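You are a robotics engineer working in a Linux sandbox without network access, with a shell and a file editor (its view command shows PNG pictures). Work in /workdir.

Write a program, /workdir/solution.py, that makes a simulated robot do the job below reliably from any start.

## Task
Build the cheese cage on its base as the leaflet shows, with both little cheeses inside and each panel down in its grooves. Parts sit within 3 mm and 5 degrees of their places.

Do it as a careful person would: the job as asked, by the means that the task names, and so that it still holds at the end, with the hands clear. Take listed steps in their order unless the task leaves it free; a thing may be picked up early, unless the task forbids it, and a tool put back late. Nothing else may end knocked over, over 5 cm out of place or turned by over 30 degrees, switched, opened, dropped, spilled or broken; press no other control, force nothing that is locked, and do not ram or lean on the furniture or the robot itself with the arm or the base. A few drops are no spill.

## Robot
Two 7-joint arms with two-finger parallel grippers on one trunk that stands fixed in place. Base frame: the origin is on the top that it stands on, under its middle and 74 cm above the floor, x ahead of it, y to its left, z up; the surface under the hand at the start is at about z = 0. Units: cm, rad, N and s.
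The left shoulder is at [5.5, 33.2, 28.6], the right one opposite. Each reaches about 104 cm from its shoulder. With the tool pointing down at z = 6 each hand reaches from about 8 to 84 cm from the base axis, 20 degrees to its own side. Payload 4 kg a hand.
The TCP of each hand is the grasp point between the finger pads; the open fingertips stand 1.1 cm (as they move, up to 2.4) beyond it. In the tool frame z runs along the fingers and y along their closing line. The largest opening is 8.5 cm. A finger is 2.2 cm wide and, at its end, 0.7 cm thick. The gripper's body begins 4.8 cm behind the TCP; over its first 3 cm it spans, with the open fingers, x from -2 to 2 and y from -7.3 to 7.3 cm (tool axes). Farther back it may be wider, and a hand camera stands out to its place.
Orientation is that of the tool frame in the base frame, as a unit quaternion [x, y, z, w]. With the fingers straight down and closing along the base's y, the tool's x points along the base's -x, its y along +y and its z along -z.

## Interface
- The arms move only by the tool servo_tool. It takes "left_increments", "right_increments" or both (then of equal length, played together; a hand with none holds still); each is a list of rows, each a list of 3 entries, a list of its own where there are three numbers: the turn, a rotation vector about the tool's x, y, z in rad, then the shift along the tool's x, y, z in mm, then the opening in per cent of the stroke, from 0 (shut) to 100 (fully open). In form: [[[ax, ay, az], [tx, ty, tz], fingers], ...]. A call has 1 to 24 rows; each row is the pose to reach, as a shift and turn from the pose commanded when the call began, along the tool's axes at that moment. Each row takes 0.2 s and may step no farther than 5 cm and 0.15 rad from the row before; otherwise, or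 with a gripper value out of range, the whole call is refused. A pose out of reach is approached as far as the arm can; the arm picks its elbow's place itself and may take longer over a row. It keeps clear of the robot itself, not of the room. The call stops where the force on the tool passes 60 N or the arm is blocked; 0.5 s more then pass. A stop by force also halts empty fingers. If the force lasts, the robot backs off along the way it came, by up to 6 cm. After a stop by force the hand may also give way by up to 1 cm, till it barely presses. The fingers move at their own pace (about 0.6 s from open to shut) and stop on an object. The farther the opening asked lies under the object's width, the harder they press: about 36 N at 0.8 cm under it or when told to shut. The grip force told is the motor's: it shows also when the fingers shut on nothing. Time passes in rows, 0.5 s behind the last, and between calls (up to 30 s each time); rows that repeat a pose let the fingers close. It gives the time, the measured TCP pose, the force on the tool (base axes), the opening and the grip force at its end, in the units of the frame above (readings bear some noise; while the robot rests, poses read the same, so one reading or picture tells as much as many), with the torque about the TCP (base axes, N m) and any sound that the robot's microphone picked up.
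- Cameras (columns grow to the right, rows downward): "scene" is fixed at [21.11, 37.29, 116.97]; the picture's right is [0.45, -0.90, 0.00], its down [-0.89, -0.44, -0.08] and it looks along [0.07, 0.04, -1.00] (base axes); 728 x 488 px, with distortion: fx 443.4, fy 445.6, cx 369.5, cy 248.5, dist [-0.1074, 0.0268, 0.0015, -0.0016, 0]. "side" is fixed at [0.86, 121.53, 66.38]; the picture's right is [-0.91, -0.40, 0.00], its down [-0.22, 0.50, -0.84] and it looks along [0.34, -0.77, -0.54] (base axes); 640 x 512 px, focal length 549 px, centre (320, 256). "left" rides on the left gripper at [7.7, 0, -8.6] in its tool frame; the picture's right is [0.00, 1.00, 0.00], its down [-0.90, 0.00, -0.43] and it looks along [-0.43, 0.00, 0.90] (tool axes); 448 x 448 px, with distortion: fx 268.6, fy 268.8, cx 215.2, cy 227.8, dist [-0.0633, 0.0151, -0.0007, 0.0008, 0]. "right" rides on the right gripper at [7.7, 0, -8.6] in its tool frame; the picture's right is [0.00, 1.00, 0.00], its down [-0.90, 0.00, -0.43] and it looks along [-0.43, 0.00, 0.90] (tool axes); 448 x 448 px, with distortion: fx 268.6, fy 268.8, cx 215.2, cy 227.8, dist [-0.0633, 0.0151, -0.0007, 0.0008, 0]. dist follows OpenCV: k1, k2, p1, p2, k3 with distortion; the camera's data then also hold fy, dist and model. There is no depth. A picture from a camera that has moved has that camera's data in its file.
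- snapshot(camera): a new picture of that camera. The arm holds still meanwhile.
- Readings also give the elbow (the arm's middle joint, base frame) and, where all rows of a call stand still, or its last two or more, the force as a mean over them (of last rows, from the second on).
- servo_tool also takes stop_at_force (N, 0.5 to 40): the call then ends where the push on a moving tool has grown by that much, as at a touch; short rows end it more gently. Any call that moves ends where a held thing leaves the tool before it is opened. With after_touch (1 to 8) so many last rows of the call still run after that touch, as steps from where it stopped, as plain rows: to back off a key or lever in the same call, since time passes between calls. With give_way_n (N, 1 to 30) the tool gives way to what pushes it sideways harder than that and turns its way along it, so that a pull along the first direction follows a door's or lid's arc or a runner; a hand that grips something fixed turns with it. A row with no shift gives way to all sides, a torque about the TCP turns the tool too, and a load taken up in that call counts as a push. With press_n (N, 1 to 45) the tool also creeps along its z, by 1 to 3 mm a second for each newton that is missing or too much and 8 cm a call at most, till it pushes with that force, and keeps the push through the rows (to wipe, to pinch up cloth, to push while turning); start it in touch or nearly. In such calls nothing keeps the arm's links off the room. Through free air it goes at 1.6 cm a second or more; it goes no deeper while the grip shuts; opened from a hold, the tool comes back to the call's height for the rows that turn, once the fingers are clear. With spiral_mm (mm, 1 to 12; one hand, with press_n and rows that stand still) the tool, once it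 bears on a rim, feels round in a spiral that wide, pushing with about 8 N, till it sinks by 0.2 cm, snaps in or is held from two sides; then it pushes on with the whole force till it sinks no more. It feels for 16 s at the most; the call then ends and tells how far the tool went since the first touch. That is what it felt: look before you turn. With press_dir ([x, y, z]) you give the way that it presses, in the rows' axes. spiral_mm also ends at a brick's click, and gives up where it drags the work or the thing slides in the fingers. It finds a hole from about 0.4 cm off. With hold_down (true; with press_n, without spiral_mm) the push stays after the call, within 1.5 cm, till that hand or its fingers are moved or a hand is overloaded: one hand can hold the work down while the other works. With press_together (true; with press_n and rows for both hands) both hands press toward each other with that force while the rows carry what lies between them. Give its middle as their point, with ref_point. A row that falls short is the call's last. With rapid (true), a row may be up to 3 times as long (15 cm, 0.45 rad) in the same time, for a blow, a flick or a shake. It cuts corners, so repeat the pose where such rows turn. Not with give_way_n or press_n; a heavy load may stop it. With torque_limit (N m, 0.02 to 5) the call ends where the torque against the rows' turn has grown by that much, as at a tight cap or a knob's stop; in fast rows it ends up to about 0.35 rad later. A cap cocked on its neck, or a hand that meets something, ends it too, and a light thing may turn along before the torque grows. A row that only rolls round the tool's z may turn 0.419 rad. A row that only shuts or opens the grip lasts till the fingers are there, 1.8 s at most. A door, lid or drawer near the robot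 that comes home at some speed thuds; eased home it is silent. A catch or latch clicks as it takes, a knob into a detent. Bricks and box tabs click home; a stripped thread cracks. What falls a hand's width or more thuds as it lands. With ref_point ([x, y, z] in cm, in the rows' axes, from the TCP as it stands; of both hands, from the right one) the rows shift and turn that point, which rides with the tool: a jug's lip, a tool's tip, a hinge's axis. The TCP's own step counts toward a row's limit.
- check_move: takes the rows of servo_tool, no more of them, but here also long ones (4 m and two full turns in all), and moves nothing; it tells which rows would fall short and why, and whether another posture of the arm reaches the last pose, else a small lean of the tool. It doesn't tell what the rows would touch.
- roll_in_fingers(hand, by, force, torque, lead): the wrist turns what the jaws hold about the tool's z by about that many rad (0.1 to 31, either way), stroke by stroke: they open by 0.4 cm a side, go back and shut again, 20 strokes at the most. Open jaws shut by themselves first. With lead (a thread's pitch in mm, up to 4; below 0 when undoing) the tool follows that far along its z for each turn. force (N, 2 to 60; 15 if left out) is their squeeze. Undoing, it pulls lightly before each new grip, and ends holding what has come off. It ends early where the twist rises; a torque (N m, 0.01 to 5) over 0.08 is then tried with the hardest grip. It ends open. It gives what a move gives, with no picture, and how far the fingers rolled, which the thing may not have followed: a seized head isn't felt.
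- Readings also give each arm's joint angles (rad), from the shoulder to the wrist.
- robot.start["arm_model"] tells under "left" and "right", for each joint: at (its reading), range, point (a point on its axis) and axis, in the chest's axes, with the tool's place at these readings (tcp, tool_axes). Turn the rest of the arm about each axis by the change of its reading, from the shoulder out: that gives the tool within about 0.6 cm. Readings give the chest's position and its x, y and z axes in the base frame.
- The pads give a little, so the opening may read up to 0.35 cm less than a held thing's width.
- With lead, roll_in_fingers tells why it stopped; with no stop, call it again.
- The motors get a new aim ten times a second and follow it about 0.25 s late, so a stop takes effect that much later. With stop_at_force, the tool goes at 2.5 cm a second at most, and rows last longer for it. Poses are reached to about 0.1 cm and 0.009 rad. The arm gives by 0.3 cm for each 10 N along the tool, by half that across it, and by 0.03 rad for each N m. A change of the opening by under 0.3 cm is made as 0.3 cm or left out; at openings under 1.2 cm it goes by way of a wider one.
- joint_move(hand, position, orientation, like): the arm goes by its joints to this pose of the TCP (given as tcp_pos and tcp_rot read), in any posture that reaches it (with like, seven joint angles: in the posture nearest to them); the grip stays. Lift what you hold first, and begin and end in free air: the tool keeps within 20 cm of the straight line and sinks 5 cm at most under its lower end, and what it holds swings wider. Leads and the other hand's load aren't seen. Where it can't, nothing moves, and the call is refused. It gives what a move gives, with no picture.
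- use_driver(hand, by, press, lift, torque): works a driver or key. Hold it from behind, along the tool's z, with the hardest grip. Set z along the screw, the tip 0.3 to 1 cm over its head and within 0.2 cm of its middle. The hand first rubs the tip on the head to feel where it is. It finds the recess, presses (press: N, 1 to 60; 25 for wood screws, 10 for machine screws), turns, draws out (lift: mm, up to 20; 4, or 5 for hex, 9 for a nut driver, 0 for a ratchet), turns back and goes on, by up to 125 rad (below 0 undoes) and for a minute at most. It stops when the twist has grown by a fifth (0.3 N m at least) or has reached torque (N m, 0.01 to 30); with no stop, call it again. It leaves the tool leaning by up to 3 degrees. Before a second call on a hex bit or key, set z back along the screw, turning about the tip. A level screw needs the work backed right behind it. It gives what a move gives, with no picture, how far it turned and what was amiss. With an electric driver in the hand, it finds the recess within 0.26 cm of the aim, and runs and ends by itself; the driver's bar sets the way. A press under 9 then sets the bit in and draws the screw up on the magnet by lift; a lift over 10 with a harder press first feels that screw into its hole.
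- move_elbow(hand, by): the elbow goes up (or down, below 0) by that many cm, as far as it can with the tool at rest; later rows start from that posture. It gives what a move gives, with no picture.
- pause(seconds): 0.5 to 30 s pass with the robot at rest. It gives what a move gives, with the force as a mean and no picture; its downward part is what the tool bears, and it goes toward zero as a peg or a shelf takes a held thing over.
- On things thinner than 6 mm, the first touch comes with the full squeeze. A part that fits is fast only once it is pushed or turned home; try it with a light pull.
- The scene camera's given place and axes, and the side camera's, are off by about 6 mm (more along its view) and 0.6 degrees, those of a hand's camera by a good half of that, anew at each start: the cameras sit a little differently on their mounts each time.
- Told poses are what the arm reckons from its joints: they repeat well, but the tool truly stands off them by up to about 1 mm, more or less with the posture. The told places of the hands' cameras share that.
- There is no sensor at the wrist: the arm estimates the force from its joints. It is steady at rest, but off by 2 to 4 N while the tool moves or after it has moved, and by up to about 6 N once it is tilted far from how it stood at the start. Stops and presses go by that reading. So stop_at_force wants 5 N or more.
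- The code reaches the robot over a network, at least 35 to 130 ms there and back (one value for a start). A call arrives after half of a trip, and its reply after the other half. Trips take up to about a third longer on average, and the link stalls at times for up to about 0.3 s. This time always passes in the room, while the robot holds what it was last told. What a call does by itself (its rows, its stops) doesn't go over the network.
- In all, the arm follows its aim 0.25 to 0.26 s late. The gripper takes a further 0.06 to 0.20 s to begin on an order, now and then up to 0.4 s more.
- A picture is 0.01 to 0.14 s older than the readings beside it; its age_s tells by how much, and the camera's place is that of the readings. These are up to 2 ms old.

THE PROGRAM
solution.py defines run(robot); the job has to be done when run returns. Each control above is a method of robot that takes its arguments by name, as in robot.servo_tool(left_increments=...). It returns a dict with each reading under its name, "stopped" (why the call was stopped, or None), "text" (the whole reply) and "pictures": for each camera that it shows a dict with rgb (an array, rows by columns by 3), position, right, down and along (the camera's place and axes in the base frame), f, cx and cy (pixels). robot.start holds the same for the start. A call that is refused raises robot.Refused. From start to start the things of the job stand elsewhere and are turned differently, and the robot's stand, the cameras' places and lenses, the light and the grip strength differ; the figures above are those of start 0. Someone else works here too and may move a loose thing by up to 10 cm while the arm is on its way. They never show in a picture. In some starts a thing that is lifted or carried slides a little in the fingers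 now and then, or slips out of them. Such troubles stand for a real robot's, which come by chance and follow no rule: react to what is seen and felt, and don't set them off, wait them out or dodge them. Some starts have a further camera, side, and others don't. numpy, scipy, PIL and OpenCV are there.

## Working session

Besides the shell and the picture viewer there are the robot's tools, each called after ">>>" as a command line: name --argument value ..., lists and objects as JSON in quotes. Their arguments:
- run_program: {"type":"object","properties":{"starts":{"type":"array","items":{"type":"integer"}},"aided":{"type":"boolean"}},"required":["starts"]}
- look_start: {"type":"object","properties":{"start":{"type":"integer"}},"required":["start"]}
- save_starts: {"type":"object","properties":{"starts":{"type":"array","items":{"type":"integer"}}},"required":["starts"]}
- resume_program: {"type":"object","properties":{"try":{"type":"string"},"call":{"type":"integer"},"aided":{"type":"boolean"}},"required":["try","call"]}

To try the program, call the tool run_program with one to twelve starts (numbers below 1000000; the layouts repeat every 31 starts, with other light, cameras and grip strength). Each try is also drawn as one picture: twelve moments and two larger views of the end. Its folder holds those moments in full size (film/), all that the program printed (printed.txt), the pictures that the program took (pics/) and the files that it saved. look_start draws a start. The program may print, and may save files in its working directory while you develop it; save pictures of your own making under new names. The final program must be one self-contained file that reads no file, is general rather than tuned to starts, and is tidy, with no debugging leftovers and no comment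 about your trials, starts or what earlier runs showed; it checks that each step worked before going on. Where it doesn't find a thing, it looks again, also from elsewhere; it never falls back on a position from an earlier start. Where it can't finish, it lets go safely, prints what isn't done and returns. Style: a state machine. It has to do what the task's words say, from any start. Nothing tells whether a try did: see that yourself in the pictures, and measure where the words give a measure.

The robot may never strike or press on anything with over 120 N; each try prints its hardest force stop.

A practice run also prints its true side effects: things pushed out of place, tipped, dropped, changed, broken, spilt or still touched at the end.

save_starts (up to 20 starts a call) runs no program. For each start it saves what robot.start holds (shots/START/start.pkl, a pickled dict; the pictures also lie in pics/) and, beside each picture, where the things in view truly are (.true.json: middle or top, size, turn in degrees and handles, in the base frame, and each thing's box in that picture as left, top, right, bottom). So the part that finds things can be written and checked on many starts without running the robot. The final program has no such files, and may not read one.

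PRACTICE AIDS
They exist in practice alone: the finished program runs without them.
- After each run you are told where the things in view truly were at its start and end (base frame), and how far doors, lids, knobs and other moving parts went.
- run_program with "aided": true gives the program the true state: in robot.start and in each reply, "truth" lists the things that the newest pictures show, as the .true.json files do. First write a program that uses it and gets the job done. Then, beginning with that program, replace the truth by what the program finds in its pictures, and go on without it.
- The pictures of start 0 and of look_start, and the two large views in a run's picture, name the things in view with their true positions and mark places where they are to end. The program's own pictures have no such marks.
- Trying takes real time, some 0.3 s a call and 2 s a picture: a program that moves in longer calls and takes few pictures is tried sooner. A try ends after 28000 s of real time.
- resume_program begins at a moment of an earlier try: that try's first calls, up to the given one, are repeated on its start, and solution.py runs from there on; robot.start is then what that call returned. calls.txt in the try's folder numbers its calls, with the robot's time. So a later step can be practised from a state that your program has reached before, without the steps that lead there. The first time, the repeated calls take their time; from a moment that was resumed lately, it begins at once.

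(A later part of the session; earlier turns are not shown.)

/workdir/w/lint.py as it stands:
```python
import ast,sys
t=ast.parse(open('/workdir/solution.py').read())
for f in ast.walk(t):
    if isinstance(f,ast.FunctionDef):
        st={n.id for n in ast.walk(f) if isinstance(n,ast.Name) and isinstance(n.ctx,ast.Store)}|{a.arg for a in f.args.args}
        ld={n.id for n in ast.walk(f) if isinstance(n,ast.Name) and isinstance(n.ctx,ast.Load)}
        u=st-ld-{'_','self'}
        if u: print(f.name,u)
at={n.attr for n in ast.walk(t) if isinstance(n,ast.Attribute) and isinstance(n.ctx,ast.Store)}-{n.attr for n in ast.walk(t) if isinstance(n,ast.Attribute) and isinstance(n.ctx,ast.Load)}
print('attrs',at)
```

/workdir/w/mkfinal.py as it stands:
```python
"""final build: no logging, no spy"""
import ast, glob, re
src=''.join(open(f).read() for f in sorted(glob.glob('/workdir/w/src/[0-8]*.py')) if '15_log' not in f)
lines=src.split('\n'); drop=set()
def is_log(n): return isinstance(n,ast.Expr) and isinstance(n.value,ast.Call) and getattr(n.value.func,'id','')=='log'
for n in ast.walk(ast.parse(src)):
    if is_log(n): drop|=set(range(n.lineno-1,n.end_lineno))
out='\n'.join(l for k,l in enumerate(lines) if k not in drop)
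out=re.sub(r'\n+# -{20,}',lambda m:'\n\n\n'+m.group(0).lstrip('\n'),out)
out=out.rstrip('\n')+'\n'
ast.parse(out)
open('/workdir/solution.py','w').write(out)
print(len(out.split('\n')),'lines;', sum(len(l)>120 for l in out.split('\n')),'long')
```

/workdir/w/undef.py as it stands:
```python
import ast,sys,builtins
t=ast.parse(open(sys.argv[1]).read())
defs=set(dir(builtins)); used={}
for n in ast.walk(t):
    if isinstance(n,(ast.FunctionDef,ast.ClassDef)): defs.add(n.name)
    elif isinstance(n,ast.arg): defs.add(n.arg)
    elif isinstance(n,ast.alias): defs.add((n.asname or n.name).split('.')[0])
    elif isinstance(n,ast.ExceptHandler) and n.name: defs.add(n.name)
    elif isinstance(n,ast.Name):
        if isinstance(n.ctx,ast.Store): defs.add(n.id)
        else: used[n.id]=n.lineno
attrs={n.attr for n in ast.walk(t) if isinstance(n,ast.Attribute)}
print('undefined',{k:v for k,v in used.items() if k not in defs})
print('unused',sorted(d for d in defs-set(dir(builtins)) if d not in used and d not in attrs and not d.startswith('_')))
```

```bash
cd /workdir/w; python3 audit.py 040; for s in 283 253 250 270 276 259; do echo == $s; grep -v options /workdir/runs/040_start$s/log.txt | grep -E "^\[release\] cheese|seated cheese|  off \[" | sed -E 's/ +off \[[^]]*\]/ off/; s/cheese//' | uniq | tr -s ' ' | tr '\n' ';'; echo; done
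```

```text
040_start250 block 1: 0.10 0 0 | cheese 2: 0.09 0 0 |
040_start253 block 1: 0.10 0 0 | cheese 2: 0.11 0 0 |
040_start259 block 1: 0.14 0 0 | cheese 2: 0.10 0 0 |
040_start270 block 1: 0.10 0 0 | cheese 2: 0.11 0 0 |
040_start276 block 1: 0.10 0 0 | cheese 2: 0.13 0 0 |
040_start283 block 1: 0.10 0 0 | cheese 2: 0.17 0 0 |
== 283
[release] call 99; seated (0.67 78) 0.19; off [-0.19 -0.09 -0.03];[release] call 134; seated (0.82 74) 0.05;[release] call 178; seated (0.86 78) 0.15; off [-0.14 -0.08 -0.02];
== 253
[release] call 96; seated (0.58 77) 0.14; off [-0.11 0.19 -0.02];[release] call 133; seated (0.91 61) 0.05;[release] call 171; seated (0.67 76) 0.15; off [-0.1 0.18 -0.04];[release] call 202; seated (0.77 54) 0.05;
== 250
[release] call 93; seated (0.81 61) 0.20; off [-0.05 -0.25 -0.02];[release] call 128; seated (0.90 60) 0.02;[release] call 155; seated (0.86 55) 0.12; off [-0.08 -0.25 -0.04];[release] call 189; seated (0.86 77) 0.04;
== 270
[release] call 102; seated (0.80 62) 0.14; off [ 0.12 -0.15 -0.02];[release] call 137; seated (0.86 63) 0.12; off [ 0.02 -0.21 -0.04];[release] call 168; seated (0.88 69) 0.05;[release] call 200; seated (0.84 77) 0.17; off [ 0.13 -0.16 -0.08];[release] call 231; seated (0.85 54) 0.04;
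== 276
[release] call 98; seated (0.96 62) 0.24; off [ 0.18 0.2 -0.04];[release] call 131; seated (0.97 76) 0.06;[release] call 170; seated (0.84 76) 0.14; off [0.16 0.09 0.01];[release] call 203; seated (0.94 66) 0.09;
== 259
[release] call 107; seated (0.82 63) 0.28; off [-0.25 -0.09 -0.02];[release] call 141; seated (0.81 61) 0.03;[release] call 178; seated (0.65 76) 0.11; off [-0.23 -0.1 0.01];[release] call 216; seated (0.85 49) 0.09;
```

```bash
cd /workdir/w; python3 mkfinal.py; python3 lint.py; python3 undef.py ../solution.py; diff final_v5.py ../solution.py; cp ../solution.py final_v6.py; rm -rf src_v6; cp -r src src_v6; grep -n -i "truth\|open(\|pickle\|log(" ../solution.py
```

```text
2209 lines; 0 long
edges_from {'eye'}
attrs set()
undefined {}
unused []
6a7
> import collections
246c247
< def cheese_shape():
---
> def cheese_shape(strain=np.eye(3)):
248,249c249,251
<     radius, bulge, top = 2.4, 0.29, 2.1
<     rings = [circle(radius - bulge * abs(level) ** 2.2, top * (1 + level) / 2) for level in np.linspace(-1, 1, 7)]
---
>     radius, bulge, half = 2.4, 0.29, 1.05
>     rings = [circle(radius - bulge * abs(level) ** 2.2, half * level) @ strain + half * Z
>              for level in np.linspace(-1, 1, 7)]
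847,848c849,853
< def crosswise(shape, axis):
<     """The shape with the edges that run along the axis, more or less, counted several times over."""
---
> def as_held(shape, axis):
>     """The shape to fit between pads that close along the axis.
> 
>     A cheese is squeezed a little. Of other parts, the edges that run from pad to pad count several times over.
>     """
850c855
<         return shape
---
>         return cheese_shape(1.011 * np.eye(3) - 0.06 * np.outer(axis, axis))
863c868
<     part.shape = crosswise(shape, tuple(part.pivot[:3, 1].round(2)))
---
>     part.shape = as_held(shape, tuple(part.pivot[:3, 1].round(2)))
1554a1560
>         self.puts = collections.Counter()
1627a1634,1637
>     def may_centre(self, part):
>         """Whether the part is the cheese at hand, which has play in its dish and can still be set down anew."""
>         return part.shape is CHEESE and part is self.plan.part and self.puts[part] < 3
> 
1657c1667
<         if part.local is None or not (kind_of(part) and self.first_views):
---
>         if part.local is None or not (kind_of(part) and self.plan):
1901,1902d1910
<         if self.doubtful():
<             return self.inspect
1904c1912
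<         if kind is None:
---
>         if kind is None or self.troubles > PATIENCE:
1905a1914,1915
>         if self.doubtful():
>             return self.inspect
1949c1959,1960
<             if count > 20 and (share < 0.5 or apart(part.shape, seat, part.local) > 1):
---
>             sure, near = (0.72, 0.11) if self.may_centre(part) else (0.5, 1)
>             if count > 20 and (share < sure or apart(part.shape, seat, part.local) > near):
1988c1999
<                 if length(off[:3]) < 0.35 and length(off[3:]) < 0.2:
---
>                 if length(off[:3]) < (0.18 if self.may_centre(part) else 0.35) and length(off[3:]) < 0.2:
2141c2152,2153
<         self.troubles, self.setbacks = 0, []
---
>         self.troubles, self.setbacks = self.puts[plan.part], []
>         self.puts[plan.part] += 1
2162c2174
<         return self.choose if self.troubles <= PATIENCE else self.finish
---
>         return self.choose
451:# Colours as log(red / green) and log(blue / green), less those of the table top, with their spreads.
521:        self.image, self.hue = np.float16(image), np.float16(np.log(soft[..., [0, 2]] / soft[..., [1]]))
549:        return np.log(cv2.GaussianBlur(np.float32(self.lens["rgb"]), (0, 0), 0.8) + 10)
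```

>>> run_program --starts '[300,301,302,303,304,305,306,307,308,309]'

```text
start 300: the program ran to its end; ended at 721 s after 414 calls; force stops 0; side effects: none; picture: runs/041_start300/film.png
truly, at the start (base frame, cm): cheese cage base middle [28.5, 48.2, 1.6], turned -177.0 degrees; grooved post middle [5.6, 74.3, 6.6], turned -90.0 degrees; grooved post middle [5.6, 68.3, 6.6], turned -90.0 degrees; grooved post middle [5.6, 62.3, 6.6], turned -90.0 degrees; grooved post middle [5.6, 56.3, 6.6], turned -90.0 degrees; draining block middle [30.1, 78.2, 0.9], turned -92.0 degrees; little cheese middle [44.7, 40.4, 1.1], turned -132.0 degrees; little cheese middle [40.8, 27.1, 1.1], turned -121.0 degrees; long gauze panel middle [23.0, 20.5, 5.6], turned 2.0 degrees; long gauze panel middle [22.8, 24.9, 5.6], turned 2.0 degrees; short gauze panel middle [22.6, 29.3, 5.6], turned 2.0 degrees; short gauze panel middle [22.4, 33.7, 5.6], turned 2.0 degrees; cage roof middle [50.0, 72.6, 2.7], turned 178.0 degrees; leaflet middle [60.2, 39.8, 13.3], turned -89.0 degrees; leaflet middle [59.9, -19.0, 13.3], turned -90.0 degrees; oak stave middle [26.3, -14.3, 5.2], turned -90.0 degrees
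truly, at the end (base frame, cm): cheese cage base middle [28.5, 48.2, 1.6], turned -177.0 degrees; grooved post middle [21.3, 42.4, 6.8], turned 2.0 degrees; grooved post middle [35.7, 54.0, 6.8], turned -178.0 degrees; grooved post middle [36.2, 43.1, 6.8], turned 93.0 degrees; grooved post middle [20.8, 53.4, 6.8], turned -87.0 degrees; draining block middle [28.5, 48.2, 3.5], turned -178.0 degrees; little cheese middle [31.4, 48.4, 4.9], turned -11.0 degrees; little cheese middle [25.7, 48.1, 4.9], turned -134.0 degrees; long gauze panel middle [28.7, 42.8, 7.6], turned 3.0 degrees; long gauze panel middle [28.2, 53.7, 7.6], turned 2.0 degrees; short gauze panel middle [36.0, 48.5, 7.6], turned 92.0 degrees; short gauze panel middle [21.1, 47.8, 7.6], turned 92.0 degrees; cage roof middle [28.6, 48.2, 14.2], turned -178.0 degrees; post holder middle [5.6, 65.3, 1.2], turned -90.0 degrees
The cheese cage is built.

start 301: the program ran to its end; ended at 813 s after 433 calls; force stops 0; side effects: none; picture: runs/041_start301/film.png
truly, at the start (base frame, cm): cheese cage base middle [44.0, -11.7, 1.6], turned -2.0 degrees; grooved post middle [6.4, -13.5, 6.6], turned -6.0 degrees; grooved post middle [12.4, -14.1, 6.6], turned -6.0 degrees; grooved post middle [18.3, -14.8, 6.6], turned -6.0 degrees; grooved post middle [24.3, -15.4, 6.6], turned -6.0 degrees; draining block middle [13.8, -2.7, 0.9], turned 172.0 degrees; little cheese middle [89.3, -21.0, 1.1], turned 50.0 degrees; little cheese middle [70.6, -22.8, 1.1], turned -17.0 degrees; long gauze panel middle [72.8, -3.7, 5.6], turned 100.0 degrees; long gauze panel middle [68.4, -4.5, 5.6], turned 100.0 degrees; short gauze panel middle [64.1, -5.2, 5.6], turned 100.0 degrees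; short gauze panel middle [59.7, -5.9, 5.6], turned 100.0 degrees; cage roof middle [19.9, 17.4, 2.7], turned -9.0 degrees; leaflet middle [57.4, 27.9, 13.3], turned 9.0 degrees; panel holder middle [66.2, -4.8, 1.1], turned 100.0 degrees; post holder middle [15.4, -14.4, 1.2], turned -6.0 degrees
truly, at the end (base frame, cm): cheese cage base middle [44.0, -11.7, 1.6], turned -2.0 degrees; grooved post middle [51.6, -6.5, 6.8], turned 178.0 degrees; grooved post middle [36.7, -6.0, 6.8], turned -93.0 degrees; grooved post middle [51.3, -17.4, 6.8], turned 89.0 degrees; grooved post middle [36.3, -16.9, 6.8], turned -2.0 degrees; draining block middle [43.9, -11.7, 3.5], turned 178.0 degrees; little cheese middle [41.0, -11.6, 4.9], turned 168.0 degrees; little cheese middle [46.8, -11.9, 4.9], turned 11.0 degrees; long gauze panel middle [43.8, -17.2, 7.6], turned 178.0 degrees; long gauze panel middle [44.1, -6.3, 7.6], turned 178.0 degrees; short gauze panel middle [36.4, -11.4, 7.6], turned 88.0 degrees; short gauze panel middle [51.4, -12.0, 7.6], turned 88.0 degrees; cage roof middle [43.8, -11.7, 14.2], turned 178.0 degrees; leaflet middle [15.0, 58.1, 13.3], turned 180.0 degrees
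The cheese cage is built.

start 302: the program ran to its end; ended at 795 s after 447 calls; force stops 0; side effects: none; picture: runs/041_start302/film.png
truly, at the start (base frame, cm): cheese cage base middle [44.6, -14.3, 1.6], turned -82.0 degrees; grooved post middle [10.1, -22.2, 6.6], turned 22.0 degrees; grooved post middle [15.6, -19.9, 6.6], turned 22.0 degrees; grooved post middle [21.2, -17.6, 6.6], turned 22.0 degrees; grooved post middle [26.7, -15.3, 6.6], turned 22.0 degrees; draining block middle [26.6, -3.1, 0.9], turned 5.0 degrees; little cheese middle [85.7, -24.7, 1.1], turned 84.0 degrees; little cheese middle [74.6, -2.0, 1.1], turned -84.0 degrees; long gauze panel middle [71.2, -17.4, 5.6], turned 87.0 degrees; long gauze panel middle [66.8, -17.2, 5.6], turned 87.0 degrees; short gauze panel middle [62.4, -17.0, 5.6], turned 87.0 degrees; short gauze panel middle [58.0, -16.8, 5.6], turned 87.0 degrees; cage roof middle [24.4, 16.3, 2.7], turned 25.0 degrees; leaflet middle [64.0, 15.4, 13.3], turned 8.0 degrees; post holder middle [18.4, -18.7, 1.2], turned 22.0 degrees
truly, at the end (base frame, cm): cheese cage base middle [44.6, -14.3, 1.6], turned -82.0 degrees; grooved post middle [49.1, -6.2, 6.8], turned -172.0 degrees; grooved post middle [51.0, -21.0, 6.8], turned 98.0 degrees; grooved post middle [38.2, -7.6, 6.8], turned -82.0 degrees; grooved post middle [40.2, -22.4, 6.8], turned 7.0 degrees; draining block middle [44.6, -14.2, 3.5], turned -82.0 degrees; little cheese middle [45.1, -17.1, 4.9], turned 62.0 degrees; little cheese middle [44.3, -11.4, 4.9], turned -120.0 degrees; long gauze panel middle [39.2, -15.0, 7.6], turned 98.0 degrees; long gauze panel middle [50.0, -13.6, 7.6], turned 98.0 degrees;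 short gauze panel middle [43.6, -6.9, 7.6], turned -173.0 degrees; short gauze panel middle [45.6, -21.7, 7.6], turned -172.0 degrees; cage roof middle [44.5, -14.3, 14.2], turned -82.0 degrees; leaflet middle [15.0, 58.1, 13.3], turned 180.0 degrees
The cheese cage is built.

start 303: the program ran to its end; ended at 806 s after 422 calls; force stops 0; side effects: none; picture: runs/041_start303/film.png
truly, at the start (base frame, cm): cheese cage base middle [33.7, 41.0, 1.6], turned -99.0 degrees; grooved post middle [10.4, 74.5, 6.6], turned -54.0 degrees; grooved post middle [13.9, 69.7, 6.6], turned -54.0 degrees; grooved post middle [17.5, 64.9, 6.6], turned -54.0 degrees; grooved post middle [21.1, 60.0, 6.6], turned -54.0 degrees; draining block middle [32.8, 69.2, 0.9], turned -71.0 degrees; little cheese middle [13.0, 7.8, 1.9], turned -154.0 degrees; little cheese middle [32.0, 3.6, 1.1], turned -93.0 degrees; long gauze panel middle [32.2, 12.6, 5.6], turned 5.0 degrees; long gauze panel middle [31.9, 17.0, 5.6], turned 5.0 degrees; short gauze panel middle [31.5, 21.4, 5.6], turned 5.0 degrees; short gauze panel middle [31.1, 25.8, 5.6], turned 5.0 degrees; cage roof middle [64.0, 60.0, 2.7], turned -91.0 degrees; panel holder middle [31.7, 19.2, 1.1], turned 5.0 degrees; post holder middle [15.7, 67.3, 1.2], turned -54.0 degrees; oak stave middle [31.3, -19.3, 5.2], turned -90.0 degrees
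truly, at the end (base frame, cm): cheese cage base middle [33.7, 41.0, 1.6], turned -99.0 degrees; grooved post middle [37.9, 32.7, 6.8], turned 81.0 degrees; grooved post middle [27.1, 34.4, 6.8], turned -9.0 degrees; grooved post middle [40.3, 47.4, 6.8], turned 171.0 degrees; draining block middle [33.7, 40.9, 3.5], turned -99.0 degrees; little cheese middle [33.3, 38.2, 4.9], turned -13.0 degrees; little cheese middle [34.2, 43.8, 4.9], turned -12.0 degrees; long gauze panel middle [28.3, 41.7, 7.6], turned 81.0 degrees; long gauze panel middle [39.1, 40.0, 7.6], turned 81.0 degrees; short gauze panel middle [32.5, 33.6, 7.6], turned -9.0 degrees; short gauze panel middle [34.9, 48.3, 7.6], turned 171.0 degrees; cage roof middle [33.8, 40.9, 14.2], turned -99.0 degrees
The cheese cage is built.

start 304: the program ran to its end; ended at 154 s after 80 calls; force stops 0; side effects: none; picture: runs/041_start304/film.png
truly, at the start (base frame, cm): cheese cage base middle [43.5, -10.5, 1.6], turned -79.0 degrees; grooved post middle [11.2, -15.9, 6.6], turned 10.0 degrees; grooved post middle [17.1, -14.9, 6.6], turned 10.0 degrees; grooved post middle [23.0, -13.9, 6.6], turned 10.0 degrees; grooved post middle [28.9, -12.9, 6.6], turned 10.0 degrees; draining block middle [17.1, -4.1, 0.9], turned 1.0 degrees; little cheese middle [63.3, 3.6, 1.1], turned -151.0 degrees; little cheese middle [93.4, -17.5, 1.5], turned 172.0 degrees; long gauze panel middle [71.7, -19.0, 5.6], turned 72.0 degrees; long gauze panel middle [67.5, -17.6, 5.6], turned 72.0 degrees; short gauze panel middle [63.3, -16.3, 5.6], turned 72.0 degrees; short gauze panel middle [59.1, -15.0, 5.6], turned 72.0 degrees; cage roof middle [19.8, 15.2, 2.7], turned 29.0 degrees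; leaflet middle [56.8, 29.1, 13.3], turned 10.0 degrees; panel holder middle [65.4, -17.0, 1.1], turned 72.0 degrees; post holder middle [20.0, -14.4, 1.2], turned 10.0 degrees
truly, at the end (base frame, cm): cheese cage base middle [43.5, -10.5, 1.6], turned -79.0 degrees; grooved post middle [11.2, -15.9, 6.6], turned 10.0 degrees; grooved post middle [17.1, -14.9, 6.6], turned 10.0 degrees; grooved post middle [23.0, -13.9, 6.6], turned 10.0 degrees; grooved post middle [28.9, -12.9, 6.6], turned 10.0 degrees; draining block middle [10.7, -6.7, 0.9], turned 4.0 degrees; little cheese middle [63.3, 3.6, 1.1], turned -151.0 degrees; little cheese middle [93.4, -17.5, 1.5], turned 172.0 degrees; long gauze panel middle [71.7, -19.0, 5.6], turned 72.0 degrees; long gauze panel middle [67.5, -17.6, 5.6], turned 72.0 degrees; short gauze panel middle [63.3, -16.3, 5.6], turned 72.0 degrees; short gauze panel middle [59.1, -15.0, 5.6], turned 72.0 degrees; cage roof middle [19.8, 15.2, 2.7], turned 29.0 degrees; leaflet middle [15.0, 58.1, 13.3], turned 180.0 degrees
choose: there is no way to put a draining block in place
choose: there is no way to put a draining block in place
choose: there is no way to put a draining block in place
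choose: there is no way to put a draining block in place
choose: there is no way to put a draining block in place
choose: there is no way to put a draining block in place
choose: there is no way to put a draining block in place
choose: there is no way to put a draining block in place
choose: there is no way to put a draining block in place
Not in place: draining block, cheese, cheese, post, post, post, post, long panel, long panel, short panel, short panel, roof.

start 305: the program ran to its end; ended at 862 s after 444 calls; force stops 0; side effects: none; picture: runs/041_start305/film.png
truly, at the start (base frame, cm): cheese cage base middle [33.6, 38.2, 1.6], turned -173.0 degrees; grooved post middle [14.6, 72.1, 6.6], turned -89.0 degrees; grooved post middle [14.6, 66.1, 6.6], turned -89.0 degrees; grooved post middle [14.7, 60.1, 6.6], turned -89.0 degrees; grooved post middle [14.8, 54.1, 6.6], turned -89.0 degrees; draining block middle [29.7, 61.8, 0.9], turned -63.0 degrees; little cheese middle [24.0, 3.7, 1.6], turned -149.0 degrees; little cheese middle [44.0, 1.9, 1.1], turned -51.0 degrees; long gauze panel middle [23.5, 11.5, 5.6], turned 3.0 degrees; long gauze panel middle [23.3, 15.8, 5.6], turned 3.0 degrees; short gauze panel middle [23.0, 20.2, 5.6], turned 3.0 degrees; short gauze panel middle [22.8, 24.6, 5.6], turned 3.0 degrees; cage roof middle [51.6, 65.9, 2.7], turned -37.0 degrees; small beech board middle [28.4, 0.4, 0.4], turned -90.0 degrees; leaflet middle [57.8, 29.0, 13.3], turned -94.0 degrees; oak stave middle [31.3, -19.3, 5.2], turned -90.0 degrees
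truly, at the end (base frame, cm): cheese cage base middle [33.6, 38.2, 1.6], turned -173.0 degrees; grooved post middle [27.0, 31.8, 6.8], turned 7.0 degrees; grooved post middle [41.7, 33.8, 6.8], turned 98.0 degrees; grooved post middle [40.3, 44.6, 6.8], turned -173.0 degrees; grooved post middle [25.5, 42.7, 6.8], turned -82.0 degrees; draining block middle [33.6, 38.2, 3.5], turned -173.0 degrees; little cheese middle [30.7, 37.8, 4.9], turned -147.0 degrees; little cheese middle [36.5, 38.5, 4.9], turned 16.0 degrees; long gauze panel middle [32.9, 43.6, 7.6], turned 7.0 degrees; long gauze panel middle [34.4, 32.7, 7.6], turned 8.0 degrees; short gauze panel middle [41.0, 39.2, 7.6], turned 97.0 degrees; short gauze panel middle [26.2, 37.3, 7.6], turned -82.0 degrees; cage roof middle [33.7, 38.2, 14.2], turned 7.0 degrees; post holder middle [14.7, 63.1, 1.2], turned -89.0 degrees
The cheese cage is built.

start 306: the program ran to its end; ended at 792 s after 429 calls; force stops 0; side effects: none; picture: runs/041_start306/film.png
truly, at the start (base frame, cm): cheese cage base middle [25.7, 30.6, 1.6], turned -19.0 degrees; grooved post middle [15.1, 64.2, 6.6], turned -67.0 degrees; grooved post middle [17.5, 58.7, 6.6], turned -67.0 degrees; grooved post middle [19.8, 53.2, 6.6], turned -67.0 degrees; grooved post middle [22.1, 47.6, 6.6], turned -67.0 degrees; draining block middle [38.2, 54.0, 0.9], turned -76.0 degrees; little cheese middle [11.9, -9.0, 1.1], turned 113.0 degrees; little cheese middle [33.2, -16.7, 1.9], turned 0.0 degrees; long gauze panel middle [24.4, 2.0, 5.6], turned -4.0 degrees; long gauze panel middle [24.7, 6.4, 5.6], turned -4.0 degrees; short gauze panel middle [25.0, 10.8, 5.6], turned -4.0 degrees; short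 gauze panel middle [25.3, 15.2, 5.6], turned -4.0 degrees; cage roof middle [61.9, 57.9, 2.7], turned -14.0 degrees; panel holder middle [24.8, 8.6, 1.1], turned -4.0 degrees; leaflet middle [59.6, 16.0, 13.3], turned -76.0 degrees; small beech board middle [32.1, -12.9, 0.4], turned -100.0 degrees
truly, at the end (base frame, cm): cheese cage base middle [25.7, 30.6, 1.6], turned -19.0 degrees; grooved post middle [34.5, 33.4, 6.8], turned 161.0 degrees; grooved post middle [31.0, 23.0, 6.8], turned 71.0 degrees; grooved post middle [20.4, 38.2, 6.8], turned -109.0 degrees; grooved post middle [16.8, 27.9, 6.8], turned -19.0 degrees; draining block middle [25.7, 30.7, 3.5], turned 161.0 degrees; little cheese middle [28.4, 29.7, 4.9], turned 169.0 degrees; little cheese middle [22.9, 31.7, 4.9], turned 10.0 degrees; long gauze panel middle [23.9, 25.5, 7.6], turned -19.0 degrees; long gauze panel middle [27.5, 35.8, 7.6], turned -19.0 degrees; short gauze panel middle [32.7, 28.3, 7.6], turned 71.0 degrees; cage roof middle [25.7, 30.6, 14.2], turned -19.0 degrees
The cheese cage is built.

start 307: the program ran to its end; ended at 733 s after 433 calls; force stops 0; side effects: none; picture: runs/041_start307/film.png
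truly, at the start (base frame, cm): cheese cage base middle [20.0, 61.3, 1.6], turned -12.0 degrees; grooved post middle [1.8, 95.5, 6.6], turned -64.0 degrees; grooved post middle [4.4, 90.1, 6.6], turned -64.0 degrees; grooved post middle [7.1, 84.7, 6.6], turned -64.0 degrees; grooved post middle [9.8, 79.3, 6.6], turned -64.0 degrees; draining block middle [21.8, 78.8, 0.9], turned -91.0 degrees; little cheese middle [24.9, 22.0, 1.1], turned 78.0 degrees; little cheese middle [8.4, 10.1, 1.1], turned -96.0 degrees; long gauze panel middle [22.1, 32.0, 5.6], turned 8.0 degrees; long gauze panel middle [21.5, 36.4, 5.6], turned 8.0 degrees; short gauze panel middle [21.0, 40.7, 5.6], turned 8.0 degrees; short gauze panel middle [20.4, 45.1, 5.6], turned 8.0 degrees; cage roof middle [43.8, 84.1, 2.7], turned -105.0 degrees; leaflet middle [52.8, 43.7, 13.3], turned -101.0 degrees; leaflet middle [54.9, -4.0, 13.3], turned -90.0 degrees; steel hoop middle [33.5, -4.5, 1.0], turned -90.0 degrees
truly, at the end (base frame, cm): cheese cage base middle [20.1, 61.3, 1.6], turned -12.0 degrees; grooved post middle [26.3, 54.4, 6.8], turned 78.0 degrees; grooved post middle [28.5, 65.1, 6.8], turned 168.0 degrees; grooved post middle [13.9, 68.3, 6.8], turned -102.0 degrees; grooved post middle [11.6, 57.5, 6.8], turned -12.0 degrees; draining block middle [20.0, 61.4, 3.5], turned 168.0 degrees; little cheese middle [22.8, 60.7, 4.9], turned 66.0 degrees; little cheese middle [17.2, 62.0, 4.9], turned -107.0 degrees; long gauze panel middle [21.2, 66.7, 7.6], turned 168.0 degrees; long gauze panel middle [19.0, 56.0, 7.6], turned -12.0 degrees; short gauze panel middle [12.7, 62.9, 7.6], turned 78.0 degrees; short gauze panel middle [27.3, 59.8, 7.6], turned 78.0 degrees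; cage roof middle [20.1, 61.4, 14.2], turned -12.0 degrees
The cheese cage is built.

start 308: the program ran to its end; ended at 783 s after 426 calls; force stops 0; side effects: none; picture: runs/041_start308/film.png
truly, at the start (base frame, cm): cheese cage base middle [32.9, 30.5, 1.6], turned 177.0 degrees; grooved post middle [28.3, 64.3, 6.6], turned -91.0 degrees; grooved post middle [28.2, 58.3, 6.6], turned -91.0 degrees; grooved post middle [28.0, 52.3, 6.6], turned -91.0 degrees; grooved post middle [27.9, 46.3, 6.6], turned -91.0 degrees; draining block middle [16.3, 46.3, 0.9], turned -95.0 degrees; little cheese middle [15.6, -9.1, 1.6], turned -88.0 degrees; little cheese middle [15.3, 17.6, 1.1], turned -102.0 degrees; long gauze panel middle [31.9, 3.6, 5.6], turned -6.0 degrees; long gauze panel middle [32.4, 8.0, 5.6], turned -6.0 degrees; short gauze panel middle [32.9, 12.3, 5.6], turned -6.0 degrees; short gauze panel middle [33.4, 16.7, 5.6], turned -6.0 degrees; cage roof middle [45.7, 58.8, 2.7], turned -70.0 degrees; panel holder middle [32.6, 10.1, 1.1], turned -6.0 degrees; post holder middle [28.1, 55.3, 1.2], turned -91.0 degrees; small beech board middle [15.6, -1.1, 0.4], turned -123.0 degrees
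truly, at the end (base frame, cm): cheese cage base middle [32.9, 30.5, 1.6], turned 177.0 degrees; grooved post middle [25.2, 25.4, 6.8], turned -3.0 degrees; grooved post middle [40.6, 35.7, 6.8], turned 177.0 degrees; grooved post middle [40.2, 24.7, 6.8], turned 87.0 degrees; grooved post middle [25.7, 36.3, 6.8], turned -93.0 degrees; draining block middle [32.9, 30.5, 3.5], turned 177.0 degrees; little cheese middle [35.8, 30.5, 4.9], turned -50.0 degrees; little cheese middle [30.1, 30.7, 4.9], turned -44.0 degrees; long gauze panel middle [32.7, 25.1, 7.6], turned -3.0 degrees; long gauze panel middle [33.1, 36.0, 7.6], turned -3.0 degrees; short gauze panel middle [40.4, 30.2, 7.6], turned 88.0 degrees; short gauze panel middle [25.6, 30.9, 7.6], turned -93.0 degrees; cage roof middle [32.9, 30.5, 14.2], turned 177.0 degrees
The cheese cage is built.

start 309: the program ran to its end; ended at 964 s after 540 calls; force stops 0; side effects: none; picture: runs/041_start309/film.png
truly, at the start (base frame, cm): cheese cage base middle [43.1, -8.9, 1.6], turned -93.0 degrees; grooved post middle [12.0, -18.8, 6.6], turned 16.0 degrees; grooved post middle [17.8, -17.2, 6.6], turned 16.0 degrees; grooved post middle [23.5, -15.5, 6.6], turned 16.0 degrees; grooved post middle [29.3, -13.9, 6.6], turned 16.0 degrees; draining block middle [16.5, -2.9, 0.9], turned 2.0 degrees; little cheese middle [82.2, 3.5, 1.7], turned -54.0 degrees; little cheese middle [94.7, -15.7, 1.1], turned -112.0 degrees; long gauze panel middle [70.4, -7.8, 5.6], turned 93.0 degrees; long gauze panel middle [66.0, -8.1, 5.6], turned 93.0 degrees; short gauze panel middle [61.6, -8.3, 5.6], turned 93.0 degrees; short gauze panel middle [57.2, -8.6, 5.6], turned 93.0 degrees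; cage roof middle [22.0, 14.5, 2.7], turned 27.0 degrees; leaflet middle [64.6, 20.9, 13.3], turned -3.0 degrees; panel holder middle [63.8, -8.2, 1.1], turned 93.0 degrees; post holder middle [20.6, -16.4, 1.2], turned 16.0 degrees
truly, at the end (base frame, cm): cheese cage base middle [43.1, -8.9, 1.6], turned -93.0 degrees; grooved post middle [48.2, -16.7, 6.8], turned 86.0 degrees; grooved post middle [49.0, -1.8, 6.8], turned 177.0 degrees; grooved post middle [38.0, -1.2, 6.8], turned -93.0 degrees; grooved post middle [37.2, -16.1, 6.8], turned -4.0 degrees; draining block middle [43.2, -8.9, 3.5], turned -93.0 degrees; little cheese middle [43.0, -11.8, 4.9], turned -43.0 degrees; little cheese middle [43.4, -6.0, 4.9], turned -156.0 degrees; long gauze panel middle [48.6, -9.2, 7.6], turned 87.0 degrees; long gauze panel middle [37.7, -8.6, 7.6], turned 87.0 degrees; short gauze panel middle [43.5, -1.5, 7.6], turned -3.0 degrees; short gauze panel middle [42.8, -16.4, 7.6], turned -3.0 degrees; cage roof middle [43.1, -9.0, 14.2], turned 87.0 degrees; leaflet middle [15.0, 58.1, 13.3], turned 180.0 degrees
grasp: the fingers met something at the cheese: None
approach: the cheese is not where it was
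The cheese cage is built.
```

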